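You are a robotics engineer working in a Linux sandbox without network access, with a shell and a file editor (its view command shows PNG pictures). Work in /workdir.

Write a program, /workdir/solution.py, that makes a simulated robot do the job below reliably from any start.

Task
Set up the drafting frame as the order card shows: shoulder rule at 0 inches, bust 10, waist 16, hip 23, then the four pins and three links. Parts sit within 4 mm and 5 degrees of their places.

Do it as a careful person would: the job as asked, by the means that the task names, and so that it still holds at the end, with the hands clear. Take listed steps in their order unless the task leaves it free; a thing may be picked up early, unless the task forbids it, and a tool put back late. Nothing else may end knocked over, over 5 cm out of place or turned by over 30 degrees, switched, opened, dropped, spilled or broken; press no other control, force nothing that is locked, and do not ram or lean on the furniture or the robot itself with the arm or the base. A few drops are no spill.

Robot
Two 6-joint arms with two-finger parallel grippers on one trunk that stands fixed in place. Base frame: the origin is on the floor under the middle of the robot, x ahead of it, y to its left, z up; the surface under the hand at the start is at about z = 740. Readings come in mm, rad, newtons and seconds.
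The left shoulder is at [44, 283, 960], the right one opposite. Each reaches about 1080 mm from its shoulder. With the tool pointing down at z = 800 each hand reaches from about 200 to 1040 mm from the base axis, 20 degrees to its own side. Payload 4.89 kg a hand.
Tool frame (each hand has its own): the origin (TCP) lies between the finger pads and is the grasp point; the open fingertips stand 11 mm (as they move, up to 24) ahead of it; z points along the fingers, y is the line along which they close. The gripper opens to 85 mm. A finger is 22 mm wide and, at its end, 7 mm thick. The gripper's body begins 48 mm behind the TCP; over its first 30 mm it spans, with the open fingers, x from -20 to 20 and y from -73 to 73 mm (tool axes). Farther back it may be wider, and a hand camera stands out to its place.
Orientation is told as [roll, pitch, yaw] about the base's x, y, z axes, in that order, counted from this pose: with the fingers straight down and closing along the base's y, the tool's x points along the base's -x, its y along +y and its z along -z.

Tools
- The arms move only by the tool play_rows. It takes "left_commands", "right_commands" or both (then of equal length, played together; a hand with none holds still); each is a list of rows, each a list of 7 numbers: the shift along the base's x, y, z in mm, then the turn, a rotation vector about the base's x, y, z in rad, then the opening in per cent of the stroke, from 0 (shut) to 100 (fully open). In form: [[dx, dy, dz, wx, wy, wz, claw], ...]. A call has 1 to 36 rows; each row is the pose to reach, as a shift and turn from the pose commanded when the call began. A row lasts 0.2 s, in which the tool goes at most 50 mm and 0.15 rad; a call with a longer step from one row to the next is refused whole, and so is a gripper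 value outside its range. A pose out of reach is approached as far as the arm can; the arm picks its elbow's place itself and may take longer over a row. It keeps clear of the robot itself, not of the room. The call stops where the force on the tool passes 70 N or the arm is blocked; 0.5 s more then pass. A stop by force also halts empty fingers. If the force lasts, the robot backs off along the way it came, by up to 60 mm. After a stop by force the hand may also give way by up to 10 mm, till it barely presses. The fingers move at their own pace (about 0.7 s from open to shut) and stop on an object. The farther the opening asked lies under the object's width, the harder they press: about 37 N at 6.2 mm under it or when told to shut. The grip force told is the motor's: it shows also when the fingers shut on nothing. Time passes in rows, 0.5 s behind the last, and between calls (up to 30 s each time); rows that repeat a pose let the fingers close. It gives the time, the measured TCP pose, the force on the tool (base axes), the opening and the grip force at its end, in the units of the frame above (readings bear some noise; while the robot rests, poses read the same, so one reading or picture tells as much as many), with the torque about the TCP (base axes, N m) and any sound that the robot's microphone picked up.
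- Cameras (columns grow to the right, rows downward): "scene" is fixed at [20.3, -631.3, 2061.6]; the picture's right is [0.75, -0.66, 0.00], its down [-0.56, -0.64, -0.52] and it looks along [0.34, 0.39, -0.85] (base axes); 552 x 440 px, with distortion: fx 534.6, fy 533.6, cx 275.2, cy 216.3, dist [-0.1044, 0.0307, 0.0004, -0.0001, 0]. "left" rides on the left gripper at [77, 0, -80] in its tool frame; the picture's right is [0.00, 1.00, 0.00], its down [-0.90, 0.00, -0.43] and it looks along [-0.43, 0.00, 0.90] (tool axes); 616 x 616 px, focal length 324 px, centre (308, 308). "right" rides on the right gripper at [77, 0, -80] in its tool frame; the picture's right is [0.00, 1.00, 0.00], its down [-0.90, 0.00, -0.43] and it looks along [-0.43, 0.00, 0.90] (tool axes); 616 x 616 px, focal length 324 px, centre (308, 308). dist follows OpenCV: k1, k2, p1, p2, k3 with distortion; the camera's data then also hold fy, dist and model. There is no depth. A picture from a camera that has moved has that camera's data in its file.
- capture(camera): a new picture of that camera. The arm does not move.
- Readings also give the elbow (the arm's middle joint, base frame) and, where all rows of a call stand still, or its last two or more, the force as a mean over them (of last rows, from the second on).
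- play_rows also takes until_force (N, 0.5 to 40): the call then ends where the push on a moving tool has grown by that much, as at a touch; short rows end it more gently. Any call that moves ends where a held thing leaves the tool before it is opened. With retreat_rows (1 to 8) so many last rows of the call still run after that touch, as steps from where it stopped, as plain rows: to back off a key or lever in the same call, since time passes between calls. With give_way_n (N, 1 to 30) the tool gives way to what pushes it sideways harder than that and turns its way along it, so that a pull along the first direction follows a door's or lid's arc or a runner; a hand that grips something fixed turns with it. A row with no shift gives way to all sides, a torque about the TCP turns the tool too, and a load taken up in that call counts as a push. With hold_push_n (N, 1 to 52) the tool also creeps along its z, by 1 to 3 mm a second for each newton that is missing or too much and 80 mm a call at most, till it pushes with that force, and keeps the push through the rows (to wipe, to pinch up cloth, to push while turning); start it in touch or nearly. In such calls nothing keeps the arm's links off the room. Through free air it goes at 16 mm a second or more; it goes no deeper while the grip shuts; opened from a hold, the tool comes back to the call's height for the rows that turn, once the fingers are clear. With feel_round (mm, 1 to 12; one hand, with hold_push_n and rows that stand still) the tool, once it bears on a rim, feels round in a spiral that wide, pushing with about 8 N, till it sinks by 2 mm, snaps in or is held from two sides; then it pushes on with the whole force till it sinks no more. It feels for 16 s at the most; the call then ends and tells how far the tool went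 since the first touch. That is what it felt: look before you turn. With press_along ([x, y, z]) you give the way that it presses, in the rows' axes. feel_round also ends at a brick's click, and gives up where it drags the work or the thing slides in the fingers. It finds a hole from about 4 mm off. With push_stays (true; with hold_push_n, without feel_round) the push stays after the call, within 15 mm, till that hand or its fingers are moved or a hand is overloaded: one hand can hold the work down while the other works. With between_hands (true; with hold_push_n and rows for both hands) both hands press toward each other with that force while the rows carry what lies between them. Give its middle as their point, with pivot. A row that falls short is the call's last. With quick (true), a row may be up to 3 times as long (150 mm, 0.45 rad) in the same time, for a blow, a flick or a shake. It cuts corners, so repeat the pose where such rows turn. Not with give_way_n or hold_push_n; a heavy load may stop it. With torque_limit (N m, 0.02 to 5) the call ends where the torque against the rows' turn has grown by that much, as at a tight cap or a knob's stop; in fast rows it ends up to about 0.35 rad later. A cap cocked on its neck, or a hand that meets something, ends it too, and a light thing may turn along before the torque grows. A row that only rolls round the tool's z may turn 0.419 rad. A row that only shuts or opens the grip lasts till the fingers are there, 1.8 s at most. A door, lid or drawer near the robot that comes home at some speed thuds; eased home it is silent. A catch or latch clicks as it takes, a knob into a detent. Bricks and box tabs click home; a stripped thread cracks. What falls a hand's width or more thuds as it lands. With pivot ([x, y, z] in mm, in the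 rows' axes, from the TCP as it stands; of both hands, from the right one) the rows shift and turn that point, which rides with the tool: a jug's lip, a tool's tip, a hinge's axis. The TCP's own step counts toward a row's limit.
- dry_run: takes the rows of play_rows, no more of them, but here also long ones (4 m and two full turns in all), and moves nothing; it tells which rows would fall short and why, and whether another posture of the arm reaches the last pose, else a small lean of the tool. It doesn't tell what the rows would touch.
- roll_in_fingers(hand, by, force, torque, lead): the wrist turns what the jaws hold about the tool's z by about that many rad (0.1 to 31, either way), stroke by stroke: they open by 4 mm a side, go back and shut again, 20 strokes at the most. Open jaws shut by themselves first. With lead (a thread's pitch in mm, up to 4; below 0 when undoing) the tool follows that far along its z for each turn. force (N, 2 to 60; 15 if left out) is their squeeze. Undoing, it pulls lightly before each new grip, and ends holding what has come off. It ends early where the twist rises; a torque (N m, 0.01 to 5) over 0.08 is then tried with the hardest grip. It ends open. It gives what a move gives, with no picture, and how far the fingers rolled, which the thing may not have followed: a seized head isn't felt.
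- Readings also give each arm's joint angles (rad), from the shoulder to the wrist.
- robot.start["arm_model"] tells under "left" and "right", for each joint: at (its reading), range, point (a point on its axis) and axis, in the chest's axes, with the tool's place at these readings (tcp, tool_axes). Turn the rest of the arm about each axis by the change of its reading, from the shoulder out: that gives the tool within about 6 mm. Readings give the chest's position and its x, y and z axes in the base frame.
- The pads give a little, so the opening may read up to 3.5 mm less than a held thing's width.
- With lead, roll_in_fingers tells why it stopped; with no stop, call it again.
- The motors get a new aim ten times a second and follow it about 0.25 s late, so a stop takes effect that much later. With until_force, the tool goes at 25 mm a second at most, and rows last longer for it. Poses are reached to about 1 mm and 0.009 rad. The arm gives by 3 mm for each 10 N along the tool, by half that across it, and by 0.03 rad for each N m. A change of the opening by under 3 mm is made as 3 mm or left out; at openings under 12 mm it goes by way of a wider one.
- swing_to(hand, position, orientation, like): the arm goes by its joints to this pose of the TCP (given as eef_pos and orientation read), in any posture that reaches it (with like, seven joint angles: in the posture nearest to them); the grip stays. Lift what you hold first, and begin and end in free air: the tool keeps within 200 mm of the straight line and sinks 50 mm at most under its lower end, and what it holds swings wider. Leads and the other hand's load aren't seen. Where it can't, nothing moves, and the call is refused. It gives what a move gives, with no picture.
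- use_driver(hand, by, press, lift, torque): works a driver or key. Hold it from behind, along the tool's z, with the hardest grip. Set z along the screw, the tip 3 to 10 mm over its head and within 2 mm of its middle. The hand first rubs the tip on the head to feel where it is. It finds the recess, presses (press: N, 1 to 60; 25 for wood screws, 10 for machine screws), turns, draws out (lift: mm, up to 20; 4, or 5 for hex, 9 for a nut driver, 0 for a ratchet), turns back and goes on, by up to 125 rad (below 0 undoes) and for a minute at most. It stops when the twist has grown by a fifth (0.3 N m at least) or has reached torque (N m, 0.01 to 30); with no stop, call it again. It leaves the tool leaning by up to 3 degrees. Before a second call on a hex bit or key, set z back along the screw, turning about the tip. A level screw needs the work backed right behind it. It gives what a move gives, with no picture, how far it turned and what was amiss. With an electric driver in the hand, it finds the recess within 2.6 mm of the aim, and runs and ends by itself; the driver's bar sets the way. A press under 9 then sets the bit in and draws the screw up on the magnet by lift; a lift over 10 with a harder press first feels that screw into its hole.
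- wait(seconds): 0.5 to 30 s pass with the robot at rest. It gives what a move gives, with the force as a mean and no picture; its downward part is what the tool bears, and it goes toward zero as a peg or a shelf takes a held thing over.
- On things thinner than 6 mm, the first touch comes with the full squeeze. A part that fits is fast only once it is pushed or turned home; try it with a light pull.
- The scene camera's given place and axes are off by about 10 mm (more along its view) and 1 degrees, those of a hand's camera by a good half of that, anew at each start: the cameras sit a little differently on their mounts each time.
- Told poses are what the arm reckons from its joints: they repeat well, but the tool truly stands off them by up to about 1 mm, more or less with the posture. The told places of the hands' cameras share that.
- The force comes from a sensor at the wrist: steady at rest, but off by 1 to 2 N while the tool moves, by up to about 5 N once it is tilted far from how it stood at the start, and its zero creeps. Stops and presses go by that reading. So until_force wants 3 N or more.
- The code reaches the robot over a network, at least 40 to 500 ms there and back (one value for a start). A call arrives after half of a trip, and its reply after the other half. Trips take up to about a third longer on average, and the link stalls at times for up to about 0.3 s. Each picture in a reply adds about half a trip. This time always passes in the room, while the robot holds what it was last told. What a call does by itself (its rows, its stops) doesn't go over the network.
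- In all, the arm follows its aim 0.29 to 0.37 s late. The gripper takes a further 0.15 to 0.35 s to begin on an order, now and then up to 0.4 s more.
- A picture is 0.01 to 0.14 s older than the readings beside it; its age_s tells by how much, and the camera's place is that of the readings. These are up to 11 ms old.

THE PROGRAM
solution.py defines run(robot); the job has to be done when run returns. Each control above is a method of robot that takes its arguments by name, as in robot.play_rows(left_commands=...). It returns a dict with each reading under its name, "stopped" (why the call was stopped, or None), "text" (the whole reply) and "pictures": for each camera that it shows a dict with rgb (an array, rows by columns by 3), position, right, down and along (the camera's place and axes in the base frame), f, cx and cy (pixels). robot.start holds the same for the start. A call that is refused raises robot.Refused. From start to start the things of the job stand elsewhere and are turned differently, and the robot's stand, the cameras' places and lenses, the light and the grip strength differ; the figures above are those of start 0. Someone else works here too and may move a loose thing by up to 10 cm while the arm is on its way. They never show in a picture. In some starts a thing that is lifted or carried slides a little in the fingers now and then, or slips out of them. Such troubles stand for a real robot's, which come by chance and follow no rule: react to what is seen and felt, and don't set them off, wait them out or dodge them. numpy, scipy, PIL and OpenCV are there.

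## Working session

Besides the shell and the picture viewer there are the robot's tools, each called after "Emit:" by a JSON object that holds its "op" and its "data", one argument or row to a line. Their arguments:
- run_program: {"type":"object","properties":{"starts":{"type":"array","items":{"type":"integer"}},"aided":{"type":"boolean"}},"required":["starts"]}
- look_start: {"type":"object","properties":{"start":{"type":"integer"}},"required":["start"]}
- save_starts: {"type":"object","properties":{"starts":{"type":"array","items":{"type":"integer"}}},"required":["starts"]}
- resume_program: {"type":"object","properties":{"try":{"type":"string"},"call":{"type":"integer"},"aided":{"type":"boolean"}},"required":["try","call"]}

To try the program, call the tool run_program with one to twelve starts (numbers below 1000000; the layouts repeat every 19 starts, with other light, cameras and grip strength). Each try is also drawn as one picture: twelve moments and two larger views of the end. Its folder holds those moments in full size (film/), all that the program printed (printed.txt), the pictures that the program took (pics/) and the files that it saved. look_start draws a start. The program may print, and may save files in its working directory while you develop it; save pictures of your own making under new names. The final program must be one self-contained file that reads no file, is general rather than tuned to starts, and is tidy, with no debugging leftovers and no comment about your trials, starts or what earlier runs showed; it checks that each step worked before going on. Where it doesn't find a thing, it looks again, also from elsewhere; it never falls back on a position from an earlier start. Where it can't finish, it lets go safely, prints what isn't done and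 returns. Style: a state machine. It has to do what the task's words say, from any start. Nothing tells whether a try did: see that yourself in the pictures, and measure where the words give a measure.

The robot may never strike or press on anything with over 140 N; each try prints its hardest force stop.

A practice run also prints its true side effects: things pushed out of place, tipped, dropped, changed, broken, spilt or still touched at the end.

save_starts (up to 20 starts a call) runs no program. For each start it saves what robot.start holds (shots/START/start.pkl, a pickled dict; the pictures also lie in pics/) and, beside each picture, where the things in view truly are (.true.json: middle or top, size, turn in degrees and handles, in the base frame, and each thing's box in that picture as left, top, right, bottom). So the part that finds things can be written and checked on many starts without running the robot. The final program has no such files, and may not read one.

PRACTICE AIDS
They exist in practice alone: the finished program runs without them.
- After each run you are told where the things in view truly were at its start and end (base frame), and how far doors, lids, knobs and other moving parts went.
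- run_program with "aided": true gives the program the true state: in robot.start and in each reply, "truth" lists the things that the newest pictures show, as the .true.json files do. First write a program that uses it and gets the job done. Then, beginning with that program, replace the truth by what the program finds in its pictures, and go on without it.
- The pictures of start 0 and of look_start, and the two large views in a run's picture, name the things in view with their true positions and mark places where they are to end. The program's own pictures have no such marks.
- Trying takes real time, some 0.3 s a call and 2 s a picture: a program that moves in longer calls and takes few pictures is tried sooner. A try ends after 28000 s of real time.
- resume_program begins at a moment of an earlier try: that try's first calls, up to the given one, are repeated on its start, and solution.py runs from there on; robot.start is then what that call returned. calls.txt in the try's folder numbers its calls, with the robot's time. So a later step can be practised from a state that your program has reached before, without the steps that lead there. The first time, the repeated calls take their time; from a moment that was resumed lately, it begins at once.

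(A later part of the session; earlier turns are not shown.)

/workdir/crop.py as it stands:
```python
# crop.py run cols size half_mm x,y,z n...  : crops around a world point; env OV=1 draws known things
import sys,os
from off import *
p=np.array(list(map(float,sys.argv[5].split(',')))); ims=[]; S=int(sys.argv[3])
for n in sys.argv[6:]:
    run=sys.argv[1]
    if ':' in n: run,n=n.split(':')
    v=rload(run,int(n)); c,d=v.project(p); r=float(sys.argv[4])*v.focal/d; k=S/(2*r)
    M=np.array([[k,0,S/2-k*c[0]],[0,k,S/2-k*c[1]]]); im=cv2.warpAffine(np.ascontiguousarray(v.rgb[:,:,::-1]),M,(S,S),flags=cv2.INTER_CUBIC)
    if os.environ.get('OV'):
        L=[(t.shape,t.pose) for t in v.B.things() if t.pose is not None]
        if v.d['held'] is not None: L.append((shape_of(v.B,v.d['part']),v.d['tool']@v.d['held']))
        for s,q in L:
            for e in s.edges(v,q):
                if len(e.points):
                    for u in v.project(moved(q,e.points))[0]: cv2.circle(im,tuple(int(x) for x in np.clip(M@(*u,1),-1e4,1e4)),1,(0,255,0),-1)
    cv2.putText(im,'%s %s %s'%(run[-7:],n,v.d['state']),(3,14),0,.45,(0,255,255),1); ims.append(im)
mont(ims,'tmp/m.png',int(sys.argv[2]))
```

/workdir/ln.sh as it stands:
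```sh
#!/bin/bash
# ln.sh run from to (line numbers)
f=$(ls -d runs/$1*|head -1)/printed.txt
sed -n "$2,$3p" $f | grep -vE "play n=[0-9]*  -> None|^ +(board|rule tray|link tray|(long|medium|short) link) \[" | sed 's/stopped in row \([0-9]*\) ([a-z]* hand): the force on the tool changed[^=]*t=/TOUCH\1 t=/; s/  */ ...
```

View /workdir/runs/018_start116/film.png

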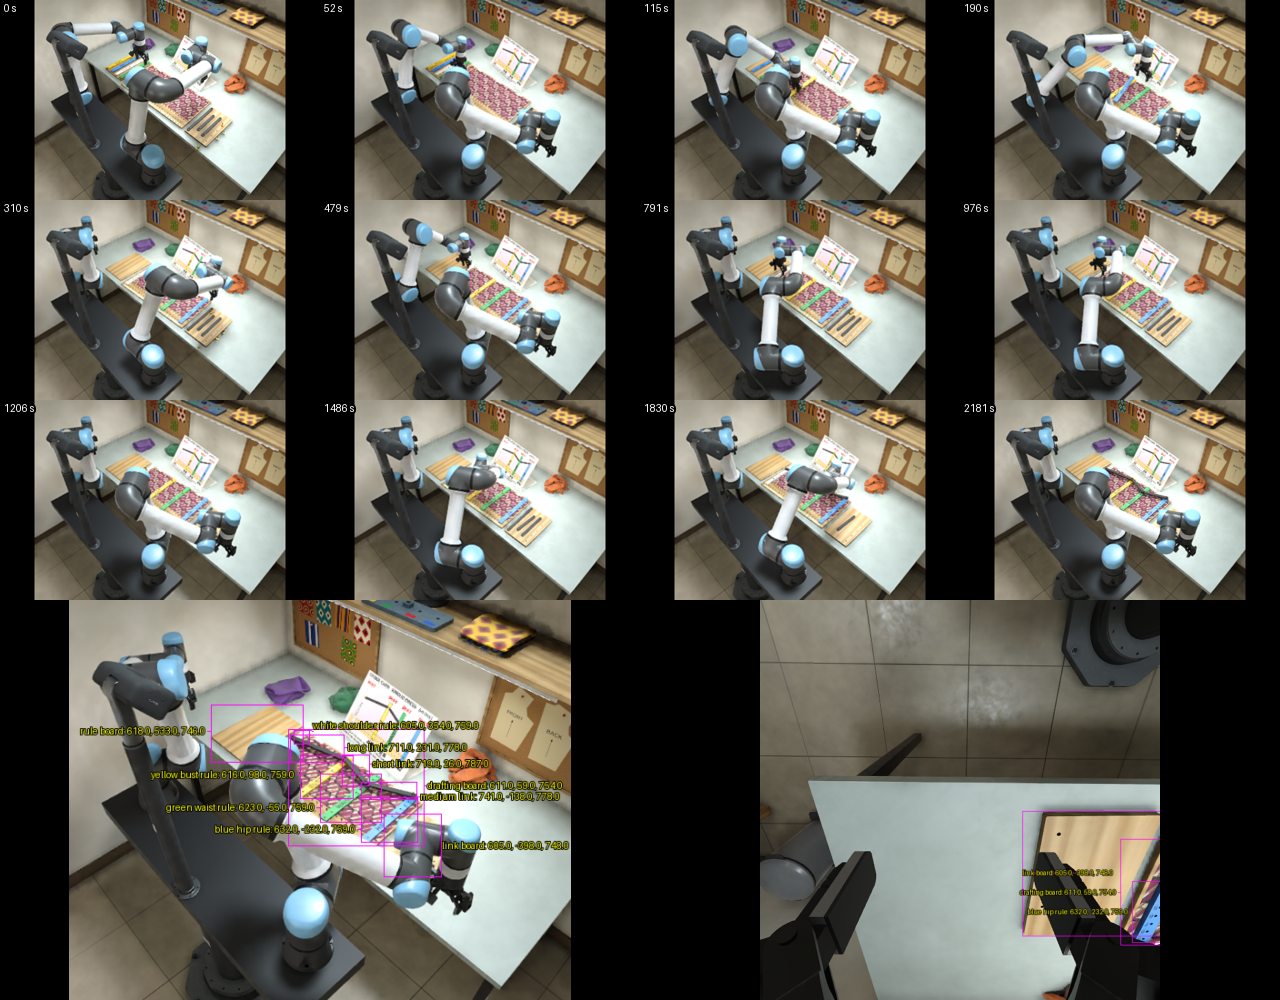

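```bash
cd /workdir && W=190 ./ln.sh 018_start116 385 612 | grep -v "^ *misfit" | awk '!/refit/ || (++n%3==1)'
```

```text
 refit bust rule [617 97.8 759.3] r[0 0 2.9] far end:14/1.00 hole:168/0.99 side:136/0.93 T [617, 98, 759] turn -87.0 tilt 0
 skew bust 0.1
 refit bust rule [616.9 99.8 766.6] r[0 2.9 2.1] far end:14/1.00 hole:160/0.46 side:124/0.48 T [617, 98, 759] turn -87.0 tilt 0
CHOOSE t=337
PLAN shoulder pin t=337
 plan 0.5s pin cost 3.3 right grip [-5.6 0 22.2] r[180 26 180] gap 32 pick [557.2 -506.9 754.8] r[0 0 -89.5] place [679.4 353.5 769.8] r[0 0 47.3] entry 9.0
 plan 0.4s pin cost 3.3 right grip [-5.6 0 22.2] r[180 26 180] gap 32 pick [627.9 -509.7 753.1] r[0 0 -89.5] place [679.4 353.5 769.8] r[0 0 47.3] entry 9.0
APPROACH shoulder pin t=331
 [view 74 right]
GRASP shoulder pin t=346
 play n=11 {'until_force': 6} -> None t=350 tcp [554.7 -501.9 776.7] err [0.6 -0.3 -0.1] [6 3 4] F [0.2 0.9 0.4] gap 32.0
 [view 75 right]
 held [-0.3 0 -0.2] r[0.2 -0.3 -0.2] | world [554.5 -507.3 779.8] r[0 0.1 -90 ] | collar:15/0.47 inner:30/0.93 shaft:51/0.94 tip:26/0.69 4/0.76 T [554, -510, 787] turn -4.0 tilt 0
CARRY shoulder pin t=354
ALIGN shoulder pin t=361
 [view 76 right]
 held [-0.3 -0.1 -0.3] r[0.1 -0.3 -0.2] | world [682.7 352.1 788.2] r[0 0.4 47.1] | collar:15/0.47 inner:30/0.97 shaft:51/0.96 tip:26/0.73 4/0.78 T [683, 353, 795] turn 133.0 tilt 0
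 site [-0.9 2.2 -0.6] r[0 0 0] far end:14/1.00 hole:82/1.00 side:39/0.95
 [view 77 right]
 held [-0.3 -0.1 -0.3] r[0.1 -0.2 -0.2] | world [680.4 353 784.6] r[0.1 0 46.6] | collar:15/0.47 inner:30/0.97 shaft:51/0.94 tip:26/0.69 4/0.77 T [681, 354, 792] turn 133.0 tilt 0
 site [-1.1 2.3 -0.7] r[0 0 0] far end:14/1.00 hole:80/1.00 side:39/0.95
LOWER shoulder pin t=364
 play n=8 {'until_force': 6} -> TOUCH7 t=366 tcp [676.5 349.4 799.4] err [0.1 -0.1 9.8] [1 2 -3] F [-0.8 0 1.8] gap 16.0
 [view 78 right]
 held [-0.3 0 0 ] r[0 -0.2 -0.2] | world [680.2 353.1 777.1] r[0 0.1 46.6] | collar:15/0.27 inner:30/1.00 shaft:52/0.98 tip:19/1.00 1/0.81 T [681, 354, 784] turn 133.0 tilt 1
ALIGN shoulder pin t=367
 [view 79 right]
 held [-0.3 0 0.5] r[0 -3.3 -0.2] | world [680.1 352.9 784.8] r[0 -3 46.6] | collar:14/0.36 inner:30/0.93 shaft:54/0.89 tip:26/0.73 19/0.89 T [681, 354, 791] turn 133.0 tilt 1
 site [-0.7 2.5 -0.8] r[0 0 0] far end:14/1.00 hole:76/1.00 side:37/0.92
 [view 80 right]
 held [-0.3 -0.1 0.5] r[0 -3.3 -0.2] | world [680.4 353.1 783.8] r[0 0.1 46.6] | collar:14/0.64 inner:31/0.87 shaft:50/1.00 tip:26/1.00 1/0.88 T [682, 355, 790] turn 133.0 tilt 4
 site [-0.6 2.3 -0.7] r[0 0 0] far end:14/1.00 hole:67/1.00 side:36/0.94
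LOWER shoulder pin t=369
 play n=8 {'until_force': 6} -> None t=372 tcp [677 350.1 792.5] err [-0.3 -0.4 2.8] [2 -1 -2] F [-1.2 -1.3 6.2] gap 16.0
 [view 81 right]
 held [-0.3 -0.1 0.5] r[0 -3.3 -0.2] | world [679.9 353.2 770.6] r[0 -0.1 46.6] | collar:14/0.79 inner:31/0.84 shaft:44/1.00 tip:18/1.00 1/0.91 T [681, 355, 777] turn 133.0 tilt 4
RELEASE shoulder pin t=372
VERIFY shoulder pin t=376
 [view 82 right]
 site [-0.5 2.6 -0.7] r[0 0 0] far end:14/1.00 hole:70/1.00 side:62/0.98
 refit pin [680.2 353.8 767.7] r[-0.1 1.7 46.7] collar:30/1.00 inner:35/0.97 shaft:20/1.00 tip:11/0.82 T [680, 353, 776] turn 130.0 tilt 0
 skew shoulder 0.3
CHOOSE t=376
PLAN bust pin t=376
 plan 0.1s pin cost 0.8 right grip [0 0 19.8] r[180 0 180] gap 32 pick [623 -510.3 753.4] r[0 0 -90] place [743 102.5 770 ] r[0 0 32.3] entry 9.0
APPROACH bust pin t=376
 [view 83 right]
 refit pin [624.4 -510.8 753 ] r[0 0 0] collar:49/0.94 inner:35/0.91 shaft:12/1.00 tip:6/1.00 T [624, -511, 761] turn -105.0 tilt 0
GRASP bust pin t=381
 play n=11 {'until_force': 6} -> None t=385 tcp [625 -510.6 772.9] err [0.6 0.1 0.1] [2 -3 -0] F [0.3 -0.3 1.7] gap 32.0
 [view 84 right]
 held [0.2 -0.4 0.5] r[0 0.1 0 ] | world [624.1 -510.8 779.9] r[0.1 0.2 -90 ] | collar:19/0.95 inner:40/0.95 shaft:29/1.00 tip:15/0.93 1/0.96 T [624, -511, 788] turn -105.0 tilt 1
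drop: bust pin at y -20
bust pin: DROPPED
RECOVER bust pin t=395
FIND bust pin t=398
 [view 85 right]
 [view 86 right]
 update 0.0s
 pin [416.9 -459.5 748.4] r[-2.3 90 175.7] [-1 0.04 0 ] T [410, -461, 748] turn -91.0 tilt 90
 pin [694.6 -337.5 763.9] r[176.3 90 147.3] [0.87 -0.49 0 ] T [701, -341, 764] turn -117.0 tilt 90
 update 0.2s
 pin [416.9 -459.5 748.4] r[-2.3 90 175.7] [-1 0.04 0 ] T [410, -461, 748] turn -91.0 tilt 90
 pin [694.6 -337.5 763.9] r[176.3 90 147.3] [0.87 -0.49 0 ] T [701, -341, 764] turn -117.0 tilt 90
 pin [731.8 45 768.4] r[0 0 -0] [0 0 1] T [731, 44, 775] turn 14.0 tilt 0
PLAN bust pin t=402
INSPECT bust pin t=402
 [view 87 right]
 [view 88 right]
 [view 89 right]
 [view 90 right]
 skew waist 1.4
 refit waist rule [624.5 -54.6 760.4] r[0.7 0.6 2.1] far end:28/1.00 hole:182/0.79 side:253/0.96 T [624, -55, 759] turn -88.0 tilt 0
 skew hip 0.0
 refit hip rule [631.3 -231.3 759.6] r[0 0 2.4] far end:14/1.00 hole:174/0.78 side:147/0.96 T [632, -232, 759] turn -87.0 tilt 0
 [view 91 left]
 [view 92 left]
 refit shoulder rule [604.8 350.9 759 ] r[0 0.1 2.5] far end:28/1.00 hole:154/0.99 side:141/0.99 T [605, 350, 759] turn -88.0 tilt 0
 skew shoulder 2.4
 refit shoulder rule [604.8 350.9 759.2] r[-0.5 0.1 2.5] far end:28/1.00 hole:154/0.99 side:142/0.99 T [605, 350, 759] turn -88.0 tilt 0
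 skew bust 1.8
 refit bust rule [617 97.6 759.1] r[0 0 2.9] far end:14/1.00 hole:168/0.93 side:136/0.92 T [617, 98, 759] turn -87.0 tilt 0
 refit pin [679.1 353.7 768.8] r[-0.5 0.8 2.5] collar:69/0.77 inner:56/0.93 shaft:20/0.65 tip:7/1.00 T [680, 353, 776] turn 130.0 tilt 0
 [view 93 left]
 refit pin [679.5 353.7 769 ] r[-0.4 0.4 2.5] collar:112/0.76 inner:87/0.84 shaft:26/0.69 tip:8/0.75 T [680, 353, 776] turn 130.0 tilt 0
CHOOSE t=427
STRAIGHTEN t=427
 play n=11 {'until_force': 6} -> None t=435 tcp [671.8 355.2 779.2] err [0.2 -1 0.1] [-3 7 -6] F [-0.6 -0.6 0.4] gap 48.4
 [view 94 left]
 skew shoulder 1.1
CHOOSE t=440
PLAN shoulder pin t=440
 plan 0.0s pin cost 0.3 left grip [0 0 19.8] r[180 0 180] gap 32 pick [731.7 46.7 768.1] r[0 0 -14.5] place [676.4 355.4 769.8] r[0 0 2.8] entry 9.0
APPROACH shoulder pin t=440
 [view 95 left]
 refit pin [731.5 45.2 767.9] r[0 0 0.5] collar:49/0.90 inner:34/0.97 shaft:10/1.00 tip:4/0.00 T [731, 44, 775] turn 14.0 tilt 0
GRASP shoulder pin t=443
 play n=11 {'until_force': 6} -> None t=447 tcp [732 44.7 787.5] err [0.6 -0.4 -0.1] [-2 6 -0] F [-0.6 -0.6 0.6] gap 31.6
 [view 96 left]
 held [-0.4 0.2 1 ] r[0 -0.3 0 ] | world [731.3 45 794.6] r[-0.2 -0.1 -14.5] | collar:23/0.78 inner:41/0.88 shaft:23/1.00 tip:13/1.00 1/0.92 T [731, 44, 801] turn 14.0 tilt 1
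CARRY shoulder pin t=451
ALIGN shoulder pin t=454
 [view 97 left]
 held [-0.4 0.1 0.9] r[-0.2 -0.3 0 ] | world [676.4 354.9 788 ] r[-0.6 0.3 2.6] | collar:23/0.96 inner:41/0.95 shaft:23/1.00 tip:13/1.00 1/0.98 T [676, 354, 795] turn 31.0 tilt 1
 site [3.5 2.8 0.3] r[0 0 0] far end:10/0.00 hole:58/0.98 side:84/0.96
 [view 98 left]
 held [-0.4 0.1 0.8] r[-0.3 -0.3 0 ] | world [679.7 358.5 783.5] r[-0.2 0.4 2.9] | collar:23/0.96 inner:41/0.98 shaft:23/1.00 tip:13/1.00 1/0.98 T [680, 358, 791] turn 32.0 tilt 1
 site [3.6 4.1 0.3] r[0 0 0] far end:11/0.09 hole:56/1.00 side:74/0.99
 [view 99 left]
 held [-0.4 0.1 0.8] r[-0.4 -0.2 0.1] | world [679.4 359.5 784 ] r[0.2 -0.2 3 ] | collar:23/0.78 inner:41/0.98 shaft:23/1.00 tip:13/1.00 1/0.94 T [679, 359, 791] turn 32.0 tilt 0
 site [3.4 3.9 0.1] r[0 0 0] far end:12/1.00 hole:55/1.00 side:71/1.00
LOWER shoulder pin t=462
 play n=8 {'until_force': 6} -> None t=464 tcp [680.2 359.4 788.1] err [-0.3 0 0.4] [4 -2 2] F [-1.7 -0.4 3.4] gap 16.0
 [view 100 left]
 held [-0.4 0.1 0.9] r[-0.4 -0.2 0.1] | world [679.7 359.9 769.4] r[0.1 -0.1 3 ] | collar:23/0.87 inner:41/0.98 shaft:23/1.00 tip:13/1.00 1/0.96 T [680, 359, 776] turn 32.0 tilt 0
RELEASE shoulder pin t=464
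VERIFY shoulder pin t=468
 [view 101 left]
 site [3.4 4.2 0.6] r[0 0 0] far end:14/0.93 hole:70/1.00 side:136/0.99
 refit pin [679.8 359.8 779.4] r[-0.8 -0.1 2.8] collar:51/0.41 inner:35/0.69 shaft:11/0.36 tip:6/0.83 T [680, 359, 776] turn 32.0 tilt 0
 skew shoulder 3.0
CHOOSE t=468
STRAIGHTEN t=468
 play n=11 {'until_force': 6} -> TOUCH9 t=474 tcp [672 356.4 791 ] err [0.4 0.2 11.9] [-2 2 -4] F [-1.1 -0.8 1.5] gap 48.0
straighten: the fingers met something on the way down
RECOVER t=474
CALIBRATE t=477
CHOOSE t=477
STRAIGHTEN t=477
 play n=11 {'until_force': 6} -> TOUCH10 t=482 tcp [672.3 355.9 790.7] err [0.7 -0.3 11.6] [0 0 -4] F [-0.5 -0.7 1.2] gap 48.0
straighten: the fingers met something on the way down
RECOVER t=482
CALIBRATE t=485
CHOOSE t=485
STRAIGHTEN t=485
 play n=11 {'until_force': 6} -> TOUCH10 t=491 tcp [671.9 355.9 790.8] err [0.3 -0.3 11.7] [0 0 -4] F [-1.1 -0.1 1.3] gap 48.0
straighten: the fingers met something on the way down
RECOVER t=491
CALIBRATE t=494
CHOOSE t=494
PLAN bust pin t=494
INSPECT bust pin t=494
 [view 102 left]
 [view 103 left]
 [view 104 left]
 [view 105 left]
 skew shoulder 4.8
 refit shoulder rule [604.5 354.3 759.2] r[0 0 3.9] far end:28/1.00 hole:154/1.00 side:139/1.00 T [605, 354, 759] turn -86.0 tilt 0
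 refit bust rule [616.9 97.5 758.8] r[0 0.1 2.8] far end:14/1.00 hole:168/0.91 side:136/0.93 T [617, 98, 759] turn -87.0 tilt 0
 skew bust 0.4
```

```bash
cd /workdir && W=190 ./ln.sh 018_start116 508 528; python3 crop.py 018_start116 3 330 60 680,354,772 82 91 92 93 94 97 99 101 104
```

```text
 misfit [3.05 0.01] [3.1 -0.1 0 ] r[0 0 -0]
 refit bust rule [617 97.6 759.1] r[0 0 2.9] far end:14/1.00 hole:168/0.93 side:136/0.92 T [617, 98, 759] turn -87.0 tilt 0
 skew bust 1.8
 refit bust rule [617 97.7 759.2] r[0 0 2.9] far end:14/1.00 hole:168/0.93 side:136/0.92 T [617, 98, 759] turn -87.0 tilt 0
 refit bust rule [617 97.6 759.1] r[0 0 2.9] far end:14/1.00 hole:168/0.93 side:136/0.92 T [617, 98, 759] turn -87.0 tilt 0
 refit bust rule [616.7 100.5 769.2] r[0.1 3.1 2 ] far end:14/1.00 hole:160/0.38 side:125/0.43 T [617, 98, 759] turn -87.0 tilt 0
 misfit [1.39 0 ] [1.3 -0.2 0 ] r[0 0 0.1]
 refit pin [679.2 353.5 769.7] r[0 0 2.5] collar:69/0.78 inner:58/0.91 shaft:17/0.65 tip:7/1.00 T [680, 353, 776] turn 130.0 tilt 0
 refit pin [679.1 353.7 768.8] r[-0.5 0.8 2.5] collar:69/0.77 inner:56/0.93 shaft:20/0.65 tip:7/1.00 T [680, 353, 776] turn 130.0 tilt 0
 refit pin [678 353.1 782.5] r[0.9 -0.8 2.5] collar:73/0.32 inner:60/0.52 shaft:20/0.10 tip:8/0.00 T [680, 353, 776] turn 130.0 tilt 0
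 misfit [2.79 -0.05] [2.7 -0.7 0 ] r[0 0 -0]
 [view 93 left]
 refit pin [679.6 353.8 769.7] r[0 0 2.5] collar:113/0.73 inner:88/0.77 shaft:25/0.60 tip:9/0.89 T [680, 353, 776] turn 130.0 tilt 0
 refit pin [679.5 353.7 769 ] r[-0.4 0.4 2.5] collar:112/0.76 inner:87/0.84 shaft:26/0.69 tip:8/0.75 T [680, 353, 776] turn 130.0 tilt 0
 refit pin [678.4 354.1 780.2] r[-1.9 -7.4 2.6] collar:118/0.37 inner:91/0.36 shaft:31/0.16 tip:12/0.08 T [680, 353, 776] turn 130.0 tilt 0
 misfit [3.08 -0.07] [3 -0.4 -0.1] r[0 0 -0]
CHOOSE t=427
STRAIGHTEN t=427
 play n=11 {'until_force': 6} -> None t=435 tcp [671.8 355.2 779.2] err [0.2 -1 0.1] [-3 7 -6] F [-0.6 -0.6 0.4] gap 48.4
 [view 94 left]
 refit shoulder rule [605 351.7 760.2] r[0 0.1 2.9] far end:14/0.00 hole:84/0.79 side:138/0.99 T [605, 351, 759] turn -87.0 tilt 0
```

View /workdir/tmp/m.png

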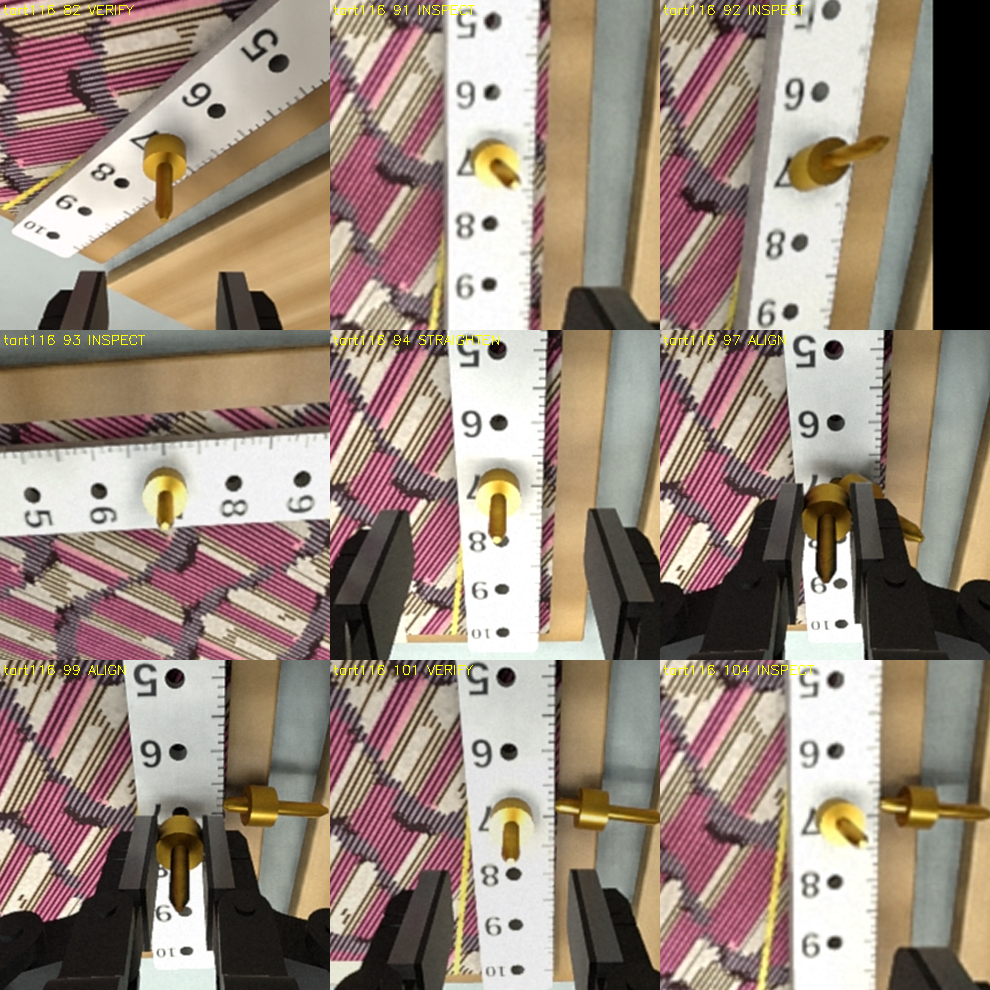

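```bash
cd /workdir && for f in runs/017_start1{08,09,11,12,14}/printed.txt runs/018_start116/printed.txt; do echo == $f; grep -B1 "^    board \[" $f | grep -v "^--" | sed 's/  */ /g; s/TRUE/T/' | grep -v calib | tr '\n' ' ' | sed 's/\[view/\n[view/g' | cut -c1-130 | head -14; echo; done
```

```text
== runs/017_start108/printed.txt
 
[view 9 right]  board [755.3 -94. 754.5] r[ 0. 0. -1.6] T [755.0, -94.0, 754.0] turn -91.0 tilt 0  
[view 17 left]  board [755.3 -92.7 752.8] r[ 0. 0. -1.2] T [755.0, -94.0, 754.0] turn -91.0 tilt 0  
[view 43 left]  board [755.1 -92.2 752.9] r[ 0. 0. -1.1] T [755.0, -94.0, 754.0] turn -91.0 tilt 0  
[view 61 right]  board [754.4 -93.6 753.2] r[ 0. 0. -1.3] T [755.0, -94.0, 754.0] turn -91.0 tilt 0  
[view 77 right]  board [754.4 -93.8 753.3] r[ 0. 0. -1.3] T [755.0, -94.0, 754.0] turn -91.0 tilt 0  
[view 93 right]  board [754.4 -93.6 753.3] r[ 0. 0. -1.3] T [755.0, -94.0, 754.0] turn -91.0 tilt 0  
[view 102 right]  board [754.5 -93.7 753.4] r[ 0. 0. -1.3] T [755.0, -94.0, 754.0] turn -91.0 tilt 0  
[view 111 right]  board [754.4 -93.5 753.1] r[ 0. 0. -1.3] T [755.0, -94.0, 754.0] turn -91.0 tilt 0  
[view 119 right]  board [754.4 -93.6 753.2] r[ 0. 0. -1.3] T [755.0, -94.0, 754.0] turn -91.0 tilt 0  
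[view 128 right]  board [754.5 -93.5 753.2] r[ 0. 0. -1.3] T [755.0, -94.0, 754.0] turn -91.0 tilt 0  
[view 139 right]  board [754.3 -93.5 753.2] r[ 0. 0. -1.3] T [755.0, -94.0, 754.0] turn -91.0 tilt 0  
[view 158 right]  board [754.4 -93.7 753.3] r[ 0. 0. -1.3] T [755.0, -94.0, 754.0] turn -91.0 tilt 0  
[view 166 right]  board [754.5 -93.5 753.3] r[ 0. 0. -1.3] T [755.0, -94.0, 754.0] turn -91.0 tilt 0 

== runs/017_start109/printed.txt
 
[view 9 right]  board [679. 63.1 754.4] r[0. 0. 0.4] T [678.0, 63.0, 754.0] turn -90.0 tilt 0  
[view 17 left]  board [677.4 63.2 753.6] r[0. 0. 0.5] T [678.0, 63.0, 754.0] turn -90.0 tilt 0  
[view 49 right]  board [678.2 63.5 753.3] r[0. 0. 0.5] T [678.0, 63.0, 754.0] turn -90.0 tilt 0  
[view 69 right]  board [678.3 63.4 753.6] r[0. 0. 0.5] T [678.0, 63.0, 754.0] turn -90.0 tilt 0 

== runs/017_start111/printed.txt
 
[view 9 right]  board [768.2 49. 754. ] r[ 0. 0. -2.] T [766.0, 50.0, 754.0] turn -92.0 tilt 0  
[view 17 left]  board [766.5 50.6 753.5] r[ 0. 0. -1.7] T [766.0, 50.0, 754.0] turn -92.0 tilt 0  
[view 47 right]  board [767.2 49. 752.1] r[ 0. 0. -1.9] T [766.0, 50.0, 754.0] turn -92.0 tilt 0  
[view 57 left]  board [766.4 50.9 754.1] r[ 0. 0. -1.7] T [766.0, 50.0, 754.0] turn -92.0 tilt 0  
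[view 67 right]  board [767.2 49. 752.1] r[ 0. 0. -1.9] T [766.0, 50.0, 754.0] turn -92.0 tilt 0  
[view 82 right]  board [767.2 49. 752. ] r[ 0. 0. -1.9] T [766.0, 50.0, 754.0] turn -92.0 tilt 0  
[view 98 right]  board [767.1 49. 752.2] r[ 0. 0. -1.9] T [766.0, 50.0, 754.0] turn -92.0 tilt 0  
[view 109 right]  board [767.2 49. 752.2] r[ 0. 0. -1.9] T [766.0, 50.0, 754.0] turn -92.0 tilt 0 

== runs/017_start112/printed.txt
 
[view 9 right]  board [761.4 -84.7 754.4] r[0. 0. 0.2] T [761.0, -85.0, 754.0] turn -90.0 tilt 0  
[view 17 left]  board [761. -85.1 753.6] r[ 0. 0. -0.] T [761.0, -85.0, 754.0] turn -90.0 tilt 0  
[view 25 left]  board [761. -85. 754.] r[0. 0. 0.] T [761.0, -85.0, 754.0] turn -90.0 tilt 0 

== runs/017_start114/printed.txt
 
[view 9 right]  board [609. 43.2 755.1] r[ 0. 0. -1.3] T [609.0, 44.0, 754.0] turn -91.0 tilt 0  
[view 17 left]  board [608.8 44.2 753.8] r[ 0. 0. -1.1] T [609.0, 44.0, 754.0] turn -91.0 tilt 0  
[view 25 left]  board [608.8 44. 754. ] r[ 0. 0. -1.2] T [609.0, 44.0, 754.0] turn -91.0 tilt 0  
[view 76 right]  board [608.5 43.6 754.6] r[ 0. 0. -1.2] T [609.0, 44.0, 754.0] turn -91.0 tilt 0 

== runs/018_start116/printed.txt
 
[view 9 right]  board [611.6 59.1 754.5] r[0. 0. 2.2] T [611.0, 59.0, 754.0] turn -87.0 tilt 0  
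[view 17 left]  board [611.4 59.6 754.3] r[0. 0. 2.8] T [611.0, 59.0, 754.0] turn -87.0 tilt 0  
[view 41 left]  board [610.9 59.2 754.1] r[0. 0. 2.6] T [611.0, 59.0, 754.0] turn -87.0 tilt 0  
[view 51 right]  board [610.6 59.6 754.4] r[0. 0. 2.6] T [611.0, 59.0, 754.0] turn -87.0 tilt 0  
[view 69 right]  board [610.8 59.8 754.5] r[0. 0. 2.6] T [611.0, 59.0, 754.0] turn -87.0 tilt 0  
[view 88 right]  board [610.6 59.8 754.6] r[0. 0. 2.6] T [611.0, 59.0, 754.0] turn -87.0 tilt 0  
[view 103 left]  board [611. 59.3 754.1] r[0. 0. 2.6] T [611.0, 59.0, 754.0] turn -87.0 tilt 0  
[view 113 right]  board [610.7 59.9 754.5] r[0. 0. 2.6] T [611.0, 59.0, 754.0] turn -87.0 tilt 0  
[view 123 right]  board [610.8 59.8 754.7] r[0. 0. 2.6] T [611.0, 59.0, 754.0] turn -87.0 tilt 0  
[view 155 right]  board [610.6 59.9 754.6] r[0. 0. 2.6] T [611.0, 59.0, 754.0] turn -87.0 tilt 0  
[view 165 right]  board [610.8 59.8 754.6] r[0. 0. 2.6] T [611.0, 59.0, 754.0] turn -87.0 tilt 0  
[view 176 right]  board [610.6 59.7 754.5] r[0. 0. 2.7] T [611.0, 59.0, 754.0] turn -87.0 tilt 0  
[view 186 right]  board [610.7 59.8 754.6] r[0. 0. 2.6] T [611.0, 59.0, 754.0] turn -87.0 tilt 0  
```

```bash
cd /workdir && sed -n 1,408p src/b_vision.py | sed -n '95,408p'
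```

```text
def any_edge(inner, outer):
    return np.ones(inner.shape[:-1])


def cloth_edge(inner, outer):
    return is_wood(outer) * (1 - 0.9 * is_wood(inner))


def pin_edge(inner, outer):
    """Brass looks yellow, but nearly black in the hand's shade and white where it glares."""
    shade = ramp((outer.max(axis=-1) + 10) / (inner.max(axis=-1) + 10), 1.3, 2.2) * (inner[..., 0] > inner[..., 2])
    yellower = ramp(chroma(outer)[1] - chroma(inner)[1], 0.2, 0.5) * (inner[..., 0] > inner[..., 1])
    glare = is_glare(inner) * (1 - is_glare(outer))
    return np.maximum(is_brass(inner), 0.6 * np.max([shade, yellower, glare], axis=0)) * (1 - 0.7 * is_brass(outer))


def tray_edge(inner, outer):
    return is_grey(outer) * (1 - is_grey(inner))


def rule_edge(colour, inner, outer):
    """Where glare has washed the colour out, brightness still counts for a little."""
    washed = ramp(inner.min(axis=-1), 150, 190) * brighter_inside(inner, outer)
    return np.maximum(colour(inner), 0.3 * washed) * (1 - 0.8 * colour(outer))


# ------------------------------------------------------------------ pictures

class View:
    """A picture with its camera's pose and a mask of the hand that carries the camera."""

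    def __init__(self, picture, gap):
        self.image = cv2.GaussianBlur(picture["rgb"].astype(np.float32), (0, 0), 0.7)
        axes = np.column_stack([picture["right"], picture["down"], picture["along"]])
        self.told = shift(*picture["position"])
        self.told[:3, :3] = Rotation.from_matrix(axes).as_matrix()
        self.focal = picture["f"]
        self.centre = np.array([picture["cx"], picture["cy"]]) - 0.5
        self.gap = gap
        self.remount(np.eye(4), margin=40)

    def remount(self, correction, margin=4):
        """Correct the told camera pose, and mask the hand with a margin in pixels."""
        self.pose = self.told @ correction
        self.eye = place_of(self.pose)
        self.tool = self.told @ inverse(CAMERA_MOUNT)
        hand = np.zeros(self.image.shape[:2], np.uint8)
        for corners, _ in hand_solids(self.gap):
            hand |= self.outline(moved(self.tool, corners.reshape(-1, 3)))
        self.open = 1 - cv2.dilate(hand, np.ones((2 * margin + 1,) * 2, np.uint8))
        self.open[:3] = self.open[-3:] = self.open[:, :3] = self.open[:, -3:] = 0

    def project(self, points):
        """The pixels of points, and their depths."""
        local = (points - self.eye) @ self.pose[:3, :3]
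        depth = local[..., 2]
        pixels = local[..., :2] / np.maximum(depth, 1.0)[..., None] * self.focal + self.centre
        return np.clip(pixels, -2e4, 2e4), depth

    def outline(self, corners):
        """A mask of the pixels that a convex solid covers."""
        mask = np.zeros(self.image.shape[:2], np.uint8)
        pixels, depth = self.project(corners)
        if depth.min() > 8:
            cv2.fillConvexPoly(mask, cv2.convexHull(pixels.round().astype(np.int32)), 1)
        return mask

    def without(self, boxes):
        """The same view with some boxes masked out."""
        view = copy.copy(self)
        for box in boxes:
            view.open = view.open & ~self.outline(moved(box.pose, (box.half + 1.5) * CORNERS))
        return view

    def on_level(self, pixels, height, pose=None):
        """Where the rays through pixels meet a level plane."""
        pose = self.pose if pose is None else pose
        flat = (np.asarray(pixels, float) - self.centre) / self.focal
        rays = np.concatenate([flat, np.ones_like(flat[..., :1])], axis=-1) @ pose[:3, :3].T
        return pose[:3, 3] + rays * ((height - pose[2, 3]) / rays[..., 2])[..., None]

    def sees(self, points):
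        pixels, depth = self.project(points)
        return (depth > 10) & (sampled(self.open, pixels[None], cv2.INTER_NEAREST)[0] > 0)


def sampled(image, pixels, how=cv2.INTER_LINEAR):
    return cv2.remap(image, pixels.astype(np.float32), None, how)


def disc(size):
    return cv2.getStructuringElement(cv2.MORPH_ELLIPSE, (size, size))


def along_sight(view, pose, rise):
    """A pose that is so much higher and looks the same in a view."""
    sight = view.eye - place_of(pose)
    return shift(*(sight * rise / sight[2])) @ pose


class Chart:
    """A level rectangle of the table, on which pictures are laid flat; rows run along x."""

    def __init__(self, centre, half, step):
        self.step = step
        self.corner = np.asarray(centre, float) - (half[0], half[1], 0)
        rows, columns = np.meshgrid(np.arange(int(2 * half[0] / step)),
                                    np.arange(int(2 * half[1] / step)), indexing="ij")
        self.points = self.point(rows, columns)

    def point(self, row, column):
        return self.corner + self.step * np.stack([row, column, 0 * row], axis=-1)

    def lay(self, view, image):
        pixels, depth = view.project(self.points)
        seen = (sampled(view.open, pixels, cv2.INTER_NEAREST) > 0) & (depth > 10)
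        return sampled(image, pixels), seen

    def merge(self, views, colour):
        """The mean of a colour test over the views, and where any of them looked."""
        total = count = 0.0
        for view in views:
            value, seen = self.lay(view, colour(view.image).astype(np.float32))
            total, count = total + value * seen, count + seen
        return (total / np.maximum(count, 1)).astype(np.float32), (count > 0).astype(np.float32)


def find_rectangles(chart, value, seen, size, angles, count=1, band=9.0, coverage=0.8):
    """Places where a rectangle of this size stands out in a chart: (score, pose), best first."""
    length, width, rim = (max(1, int(round(mm / chart.step))) for mm in (size[0], size[1], band))
    layers = np.dstack([value * seen, seen]).astype(np.float32)
    side = int(np.hypot(*value.shape)) + 1
    middle = (np.array(value.shape[::-1]) - 1) / 2
    found = []
    for angle in angles:
        cos, sin = np.cos(angle), np.sin(angle)
        to_chart = np.array([[cos, sin, 0.0], [-sin, cos, 0.0]])
        to_chart[:, 2] = middle - to_chart[:, :2] @ (side / 2, side / 2)
        turned = cv2.warpAffine(layers, to_chart, (side, side),
                                flags=cv2.INTER_LINEAR | cv2.WARP_INVERSE_MAP)
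        inside, flank, cap = (cv2.blur(turned, box, borderType=cv2.BORDER_CONSTANT)
                              for box in ((width - 1, length - 1), (rim, length), (width, rim)))
        flanks = sum(np.roll(flank, way * ((width + rim) // 2 + 1), axis=1) for way in (-1, 1))
        caps = sum(np.roll(cap, way * ((length + rim) // 2 + 1), axis=0) for way in (-1, 1))
        means = [sums[..., 0] / np.maximum(sums[..., 1], 0.1) for sums in (inside, flanks, caps)]
        score = (means[0] - (means[1] + means[2]) / 2) * ramp(inside[..., 1], 0.1, coverage)
        for _ in range(count):
            _, best, _, (column, row) = cv2.minMaxLoc(score)
            x, y = to_chart @ (column, row, 1)
            found.append((best, shift(*chart.point(y, x)) @ spin("z", angle)))
            score[max(row - length // 2, 0):row + length // 2,
                  max(column - width // 2, 0):column + width // 2 + 1] = 0
    kept = []
    for score, pose in sorted(found, key=lambda item: -item[0]):
        offsets = [np.abs(place_of(inverse(other) @ pose)[:2]) for _, other in kept]
        if len(kept) < count and all((offset > (size[0] / 2, 0.75 * size[1])).any() for offset in offsets):
            kept.append((score, pose))
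    return kept


# ------------------------------------------------------------------ camera calibration

def cloth_matches(views, chart, half, search):
    """Pixel pairs (view, pixel, other view, pixel) that show the same spot of the cloth."""
    maps = []
    for view in views:
        image, seen = chart.lay(view, cv2.GaussianBlur(view.image, (0, 0), 0.8 * chart.step))
        cloth = cv2.morphologyEx((is_cloth(image) > 0.5).astype(np.uint8), cv2.MORPH_CLOSE,
                                 np.ones((int(32 / chart.step) | 1,) * 2, np.uint8))
        usable = cv2.erode(cloth * seen, np.ones((2 * half + 1,) * 2, np.uint8), borderValue=0)
        light = np.log(image[..., 1] + 10)
        light -= cv2.GaussianBlur(light, (0, 0), 6 / chart.step)
        maps.append((cv2.GaussianBlur(light, (0, 0), 0.8 / chart.step), usable))
    wide = half + search
    spots = itertools.product(*(range(wide, n - wide, int(26 / chart.step)) for n in chart.points.shape[:2]))
    pairs = []
    for (row, column), (a, b) in itertools.product(spots, itertools.combinations(range(len(views)), 2)):
        if not (maps[a][1][row, column] and maps[b][1][row, column]):
            continue
        patch = maps[a][0][row - half:row + half + 1, column - half:column + half + 1]
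        window = maps[b][0][row - wide:row + wide + 1, column - wide:column + wide + 1]
        match = cv2.matchTemplate(window, patch, cv2.TM_CCOEFF_NORMED)
        _, best, _, (j, i) = cv2.minMaxLoc(match)
        if best < 0.6 or not (0 < i < 2 * search and 0 < j < 2 * search):
            continue
        top = match[i - 1:i + 2, j - 1:j + 2].astype(float)
        slope = np.array([top[2, 1] - top[0, 1], top[1, 2] - top[1, 0]]) / 2
        mixed = (top[2, 2] + top[0, 0] - top[0, 2] - top[2, 0]) / 4
        curve = [[top[2, 1] + top[0, 1] - 2 * best, mixed], [mixed, top[1, 2] + top[1, 0] - 2 * best]]
        fine = np.clip(-np.linalg.lstsq(curve, slope, rcond=None)[0], -1, 1)
        other = chart.point(row + i - search + fine[0], column + j - search + fine[1])
        pairs.append((a, *views[a].project(chart.points[row, column])[0], b, *views[b].project(other)[0]))
    return np.array(pairs).reshape(-1, 6)


def calibrate(views, spot):
    """How a hand's camera really sits, from views of the cloth around a spot.

    Returns the correction of its told pose, the cloth's height and the error left in mm.
    """
    unknowns = np.array([0, 0, 0, 0, 0, 0, spot[2]], float)

    def mismatch(values, pairs):
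        ends = np.zeros((2, len(pairs), 3))
        for number, view in enumerate(views):
            pose = view.told @ twist(values[:6])
            for end in (0, 1):
                own = pairs[:, 3 * end] == number
                ends[end, own] = view.on_level(pairs[own, 3 * end + 1:3 * end + 3], values[6], pose)
        return (ends[0] - ends[1])[:, :2].ravel()

    for step, half, search in ((1.5, 16, 22), (0.7, 20, 6), (0.5, 24, 3)):
        pairs = cloth_matches(views, Chart((*spot[:2], unknowns[6]), (200, 220), step), half, search)
        if len(pairs) < 40:
            return np.eye(4), spot[2], np.inf
        for scale in (6 * step, 2 * step, 0.5 * step):
            unknowns = least_squares(mismatch, unknowns, loss="cauchy", f_scale=scale, args=(pairs,),
                                     x_scale=[1, 1, 1, 0.005, 0.005, 0.005, 1]).x
        for view in views:
            view.remount(twist(unknowns[:6]))
    error = np.median(np.hypot(*mismatch(unknowns, pairs).reshape(-1, 2).T))
    return twist(unknowns[:6]), unknowns[6], error


# ------------------------------------------------------------------ shapes and their outlines

# A picture is smeared along an edge by so many mm each way, which blots out the cloth's pattern.
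Edge = namedtuple("Edge", "name points tangents outward test smear", defaults=[0.0])
ENDS = ("near end", "far end")


def flat_edge(name, points, outward, height, test):
    """An edge in a plane of constant z, from its points and outward directions in that plane."""
    points, outward = np.asarray(points, float), np.asarray(outward, float)
    outward = np.column_stack([np.broadcast_to(outward, points.shape), np.zeros(len(points))])
    return Edge(name, np.column_stack([points, np.full(len(points), height)]),
                np.cross([0, 0, 1], outward), outward, test)


def line_edge(name, start, end, outward, height, test, spacing=3.0):
    count = max(int(np.hypot(end[0] - start[0], end[1] - start[1]) / spacing), 2)
    return flat_edge(name, np.linspace(start, end, count), outward, height, test)


def hole_edge(name, x, y, height, test, stretch=0.0):
    angles = (np.arange(14) + 0.25) * 2 * np.pi / 14
    outward = np.column_stack([np.cos(angles), np.sin(angles)])
    points = (x, y) + HOLE_RADIUS * outward + np.sign(outward) * (stretch, 0)
    return flat_edge(name, points, outward, height, test)


class Slab:
    """A flat part, its origin in its middle, with marks such as holes on its top."""

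    enough = 0.5

    def __init__(self, size, colour, test, marks, corner=3.5, use_foot=True, smear=0.0):
        self.half = np.array(size) / 2
        self.colour, self.marks, self.use_foot = colour, marks, use_foot
        x, y, z = self.half
        self.rims = []
        for way in (-1, 1):
            side = line_edge("side", (corner - x, way * y), (x - corner, way * y), (0, way), z, test)
            end = line_edge(ENDS[way > 0], (way * x, corner - y), (way * x, y - corner), (way, 0), z, test, y / 9)
            self.rims += [side._replace(smear=smear), end._replace(smear=smear / 3)]

    def edges(self, view, pose):
        """The edges that the view shows: the foot of a rim where its wall faces the camera."""
        eye = moved(inverse(pose), view.eye)
        shown = list(self.marks)
        for rim in self.rims:
            facing = unit(eye - rim.points[0]) @ rim.outward[0]
            if facing < 0.02:
                shown.append(rim)
            elif self.use_foot:
                shown.append(rim._replace(points=rim.points * (1, 1, -1)))
        return shown

    def evidence(self, found):
        """How well a fit is borne out: by the sides, and by the ends and holes in view."""
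        shares = [found.support(*names) for names in (["side"], ["hole"], ENDS) if found.seen(*names) > 5]
        return (min(shares) + np.mean(shares)) / 2 if len(shares) > 1 else 0.0

    def boxes(self, pose):
        return [Box(pose, self.half)]


class BoardShape:
    """The drafting board, its origin in the middle of its top: the scale strip and the cloth."""

    def __init__(self, ticks):
        (near, far), (right, left) = SCALE_X, SCALE_Y
        self.marks = [line_edge("scale", (far, right + 2), (far, left - 2), (1, 0), 0, brighter_inside),
                      line_edge("cloth", (CLOTH_X[0], CLOTH_Y[0]), (CLOTH_X[0], CLOTH_Y[1]), (-1, 0), 0, cloth_edge)]
        for way, scale_y, cloth_y in zip((-1, 1), SCALE_Y, CLOTH_Y):
            self.marks += [
                line_edge("end", (near + 2, scale_y), (far - 2, scale_y), (0, way), 0, brighter_inside, 1.0),
                line_edge("cloth", (CLOTH_X[0], cloth_y), (CLOTH_X[1] - 15, cloth_y), (0, way), 0, cloth_edge)]
            if ticks:
                points = [(far - back, station_y(inch) + 0.7 * way)
                          for inch in range(24) for back in (0.9, 1.5, 2.1, 2.7)]
                self.marks.append(flat_edge("ticks", points, (0, way), 0, darker_inside))

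    def edges(self, view, pose):
        return self.marks

    def boxes(self, pose):
        """The board itself and its rows of studs."""
        row = np.array([HOLE_RADIUS, station_y(0) + HOLE_RADIUS, STUD_HEIGHT / 2])
        return ([Box(raised(pose, -BOARD_SIZE[2] / 2), np.array(BOARD_SIZE) / 2)]
                + [Box(pose @ shift(x, 0, STUD_HEIGHT / 2), row) for x in STUD_X])
```

```bash
cd /workdir && W=200 ./ln.sh 018_start116 704 724 | grep -v "^ *misfit" ; echo ...; W=200 ./ln.sh 018_start116 772 925 | grep -v "^ *misfit\|refit\|^ site\|view" | awk '!/held/ || (++n%2==1)'
```

```text
STRAIGHTEN t=570
 play n=11 {'until_force': 6} -> None t=577 tcp [746 105.8 778.1] err [0.4 -0.2 -1 ] [4 -2 -2] F [-0.5 -0.3 0.3] gap 48.0
 [view 118 left]
 refit bust rule [616.8 98.8 759.4] r[0 0.1 3.2] far end:14/1.00 hole:84/1.00 side:98/1.00 T [617, 98, 759] turn -87.0 tilt 0
 skew bust 0.1
CHOOSE t=582
PLAN bust pin t=582
 plan 0.5s pin None
 plan 1.8s pin cost 15.2 right grip [-20.5 0 36.5] r[180 70 180] gap 16 pick [697.9 -337.2 763.6] r[0 90 -25.7] place [734 -225.1 769.8] r[0 0 123.2] entry 9.0
APPROACH bust pin t=564
 [view 119 right]
 refit pin [694.6 -337.2 763.7] r[0 90 -27.3] collar:38/0.71 inner:18/1.00 shaft:48/1.00 tip:19/0.74 T [701, -341, 764] turn -117.0 tilt 90
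GRASP bust pin t=592
 play n=11 {'until_force': 6} -> None t=596 tcp [727.2 -354.1 784.8] err [0.2 -0.2 0.6] [4 -2 6] F [0.6 -0.4 1.8] gap 16.0
bust pin: the fingers did not close on it
RECOVER bust pin t=598
FIND bust pin t=602
 [view 120 right]
 [view 121 right]
...
CHOOSE t=629
PLAN bust pin t=629
 plan 5.2s pin cost 21.5 left grip [-16.5 5 7 ] r[-90 0 -90] gap 57 pick [527.2 -262.4 762.1] r[0 90 -178.1] place [591.7 -144 762.3] r[131.8 90 0 ] entry 0.0
APPROACH bust pin t=629
GRASP bust pin t=638
 play n=11 {'until_force': 6} -> None t=643 tcp [519.1 -268.2 777.3] err [0.5 0.2 -0.9] [0 -3 -1] F [-0.9 -0.4 0.2] gap 57.2
 held [-0.8 0.2 -1 ] r[0 -0.2 0 ] | world [526.9 -263.3 787.9] r[-0.4 89.9 -178.7] | collar:57/0.49 inner:20/1.00 shaft:62/1.00 tip:6/0.83 1/0.83 T [518, -264, 788] turn -88.0 tilt 90
CARRY bust pin t=647
ALIGN bust pin t=650
LOWER bust pin t=650
 play n=6 {'until_force': 6} -> None t=652 tcp [590.4 -153.3 777.3] err [0.6 0 0.9] [0 -3 -5] F [-1.5 0.3 3.8] gap 42.8
 held [-0.7 0.8 -0.8] r[0.1 0 35.7] | world [592.6 -144.6 761.7] r[90.5 54.2 -41.8] | collar:57/0.81 inner:21/0.95 shaft:62/0.68 tip:5/0.40 19/0.86 T [586, -151, 762] turn -42.0 tilt 90
RELEASE bust pin t=652
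VERIFY bust pin t=656
PLAN bust pin t=656
 plan 9.1s pin cost 11.2 right grip [20.1 0 13 ] r[180 -60 180] gap 32 pick [592.3 -144.6 761.4] r[180 -89.9 -132 ] place [648.2 -53.2 769.8] r[0 0 -42.3] entry 9.0
APPROACH bust pin t=623
GRASP bust pin t=674
 play n=11 {'until_force': 6} -> None t=678 tcp [584.3 -153 781.8] err [0.3 0.1 0.1] [-4 3 5] F [0.2 0.9 1.9] gap 32.4
CARRY bust pin t=681
ALIGN bust pin t=687
 held [-0.3 0 -0.9] r[-0.9 -2.8 0 ] | world [646.7 -53.5 790.1] r[0.1 0.2 -42.7] | collar:28/0.57 inner:42/0.90 shaft:12/1.00 tip:7/1.00 1/0.87 T [647, -55, 799] turn -122.0 tilt 1
LOWER bust pin t=690
 play n=8 {'until_force': 6} -> TOUCH8 t=692 tcp [663.2 -68.3 785.6] err [-0.2 0 4 ] [6 -1 1] F [0.1 -1 2.5] gap 16.0
 held [-0.1 -0.1 -0.9] r[-1 -2.9 0 ] | world [647.8 -54.1 772.6] r[0.2 0 -42.7] | collar:27/0.30 inner:41/1.00 shaft:13/1.00 tip:7/0.86 4/0.79 T [648, -55, 782] turn -122.0 tilt 1
RELEASE bust pin t=692
VERIFY bust pin t=696
PLAN bust pin t=696
 plan 0.0s pin cost 0.2 left grip [0 0 19.8] r[180 0 180] gap 32 pick [647.4 -54 770 ] r[0 0 -27.8] place [741.9 103.2 770 ] r[0 0 -12.5] entry 9.0
APPROACH bust pin t=670
GRASP bust pin t=705
 play n=11 {'until_force': 6} -> None t=709 tcp [649.1 -54.4 788.5] err [0.5 0.1 -0.8] [1 -6 3] F [-0.4 -0.2 0.7] gap 31.6
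CARRY bust pin t=712
ALIGN bust pin t=714
 held [-0.7 0.1 0.7] r[-0.5 0.5 -0.1] | world [741.6 105.5 787.4] r[0.2 -0.2 -12 ] | collar:21/0.95 inner:40/0.93 shaft:24/1.00 tip:13/1.00 1/0.97 T [741, 105, 795] turn -105.0 tilt 0
LOWER bust pin t=717
 play n=8 {'until_force': 6} -> None t=719 tcp [742.4 105.8 788 ] err [-0.2 0.4 0 ] [-2 -2 -2] F [-1.2 -0.6 2.6] gap 16.0
 held [-0.7 0 0.5] r[-0.6 0.7 -0.1] | world [742.1 106.1 768.8] r[-0.2 0.2 -12.1] | collar:22/0.91 inner:40/0.97 shaft:24/1.00 tip:13/1.00 1/0.97 T [741, 105, 776] turn -106.0 tilt 0
RELEASE bust pin t=719
VERIFY bust pin t=724
 skew bust 0.3
CHOOSE t=724
PLAN waist pin t=724
 plan 1.9s pin cost 13.4 right grip [-20.5 0 27.5] r[-180 -70 -0] gap 16 pick [693.8 -336.2 764 ] r[180 90 150.3] place [683.3 -228.2 769.8] r[0 0 138.1] entry 9.0
APPROACH waist pin t=700
GRASP waist pin t=735
 play n=11 {'until_force': 6} -> None t=739 tcp [714.6 -350.4 784.6] err [0.2 -0.2 0 ] [1 -3 1] F [0.9 -0.4 1.3] gap 16.0
CARRY waist pin t=742
ALIGN waist pin t=751
 held [0 -0.1 -0.2] r[0.1 0.2 -0.1] | world [681 -228.7 789.2] r[-0.3 -0.1 137.2] | collar:4/0.50 inner:6/1.00 tip:4/0.75 4/0.75 T [680, -229, 797] turn 146.0 tilt 1
 held [0.2 0.3 0.4] r[0 -7.6 -0.1] | world [683.5 -232.4 784 ] r[-0.2 0 137.5] | collar:4/1.00 inner:4/0.25 tip:3/1.00 4/1.00 T [683, -232, 791] turn 147.0 tilt 8
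 held [2.1 0.2 1.4] r[0.1 -25.1 -0.1] | world [678.5 -227.8 786.2] r[-0.1 -25.6 137.7] | collar:4/0.00 inner:4/1.00 tip:4/1.00 19/0.83 T [680, -230, 792] turn 147.0 tilt 0
waist pin: it could not be brought over its place
RECOVER waist pin t=763
 play n=26 {'until_force': 5} -> TOUCH10 t=775 tcp [715.4 -350.2 782.7] err [1 0 70.4] [-2 1 -6] F [0.7 0 2.9] gap 6.0
FIND waist pin t=779
```

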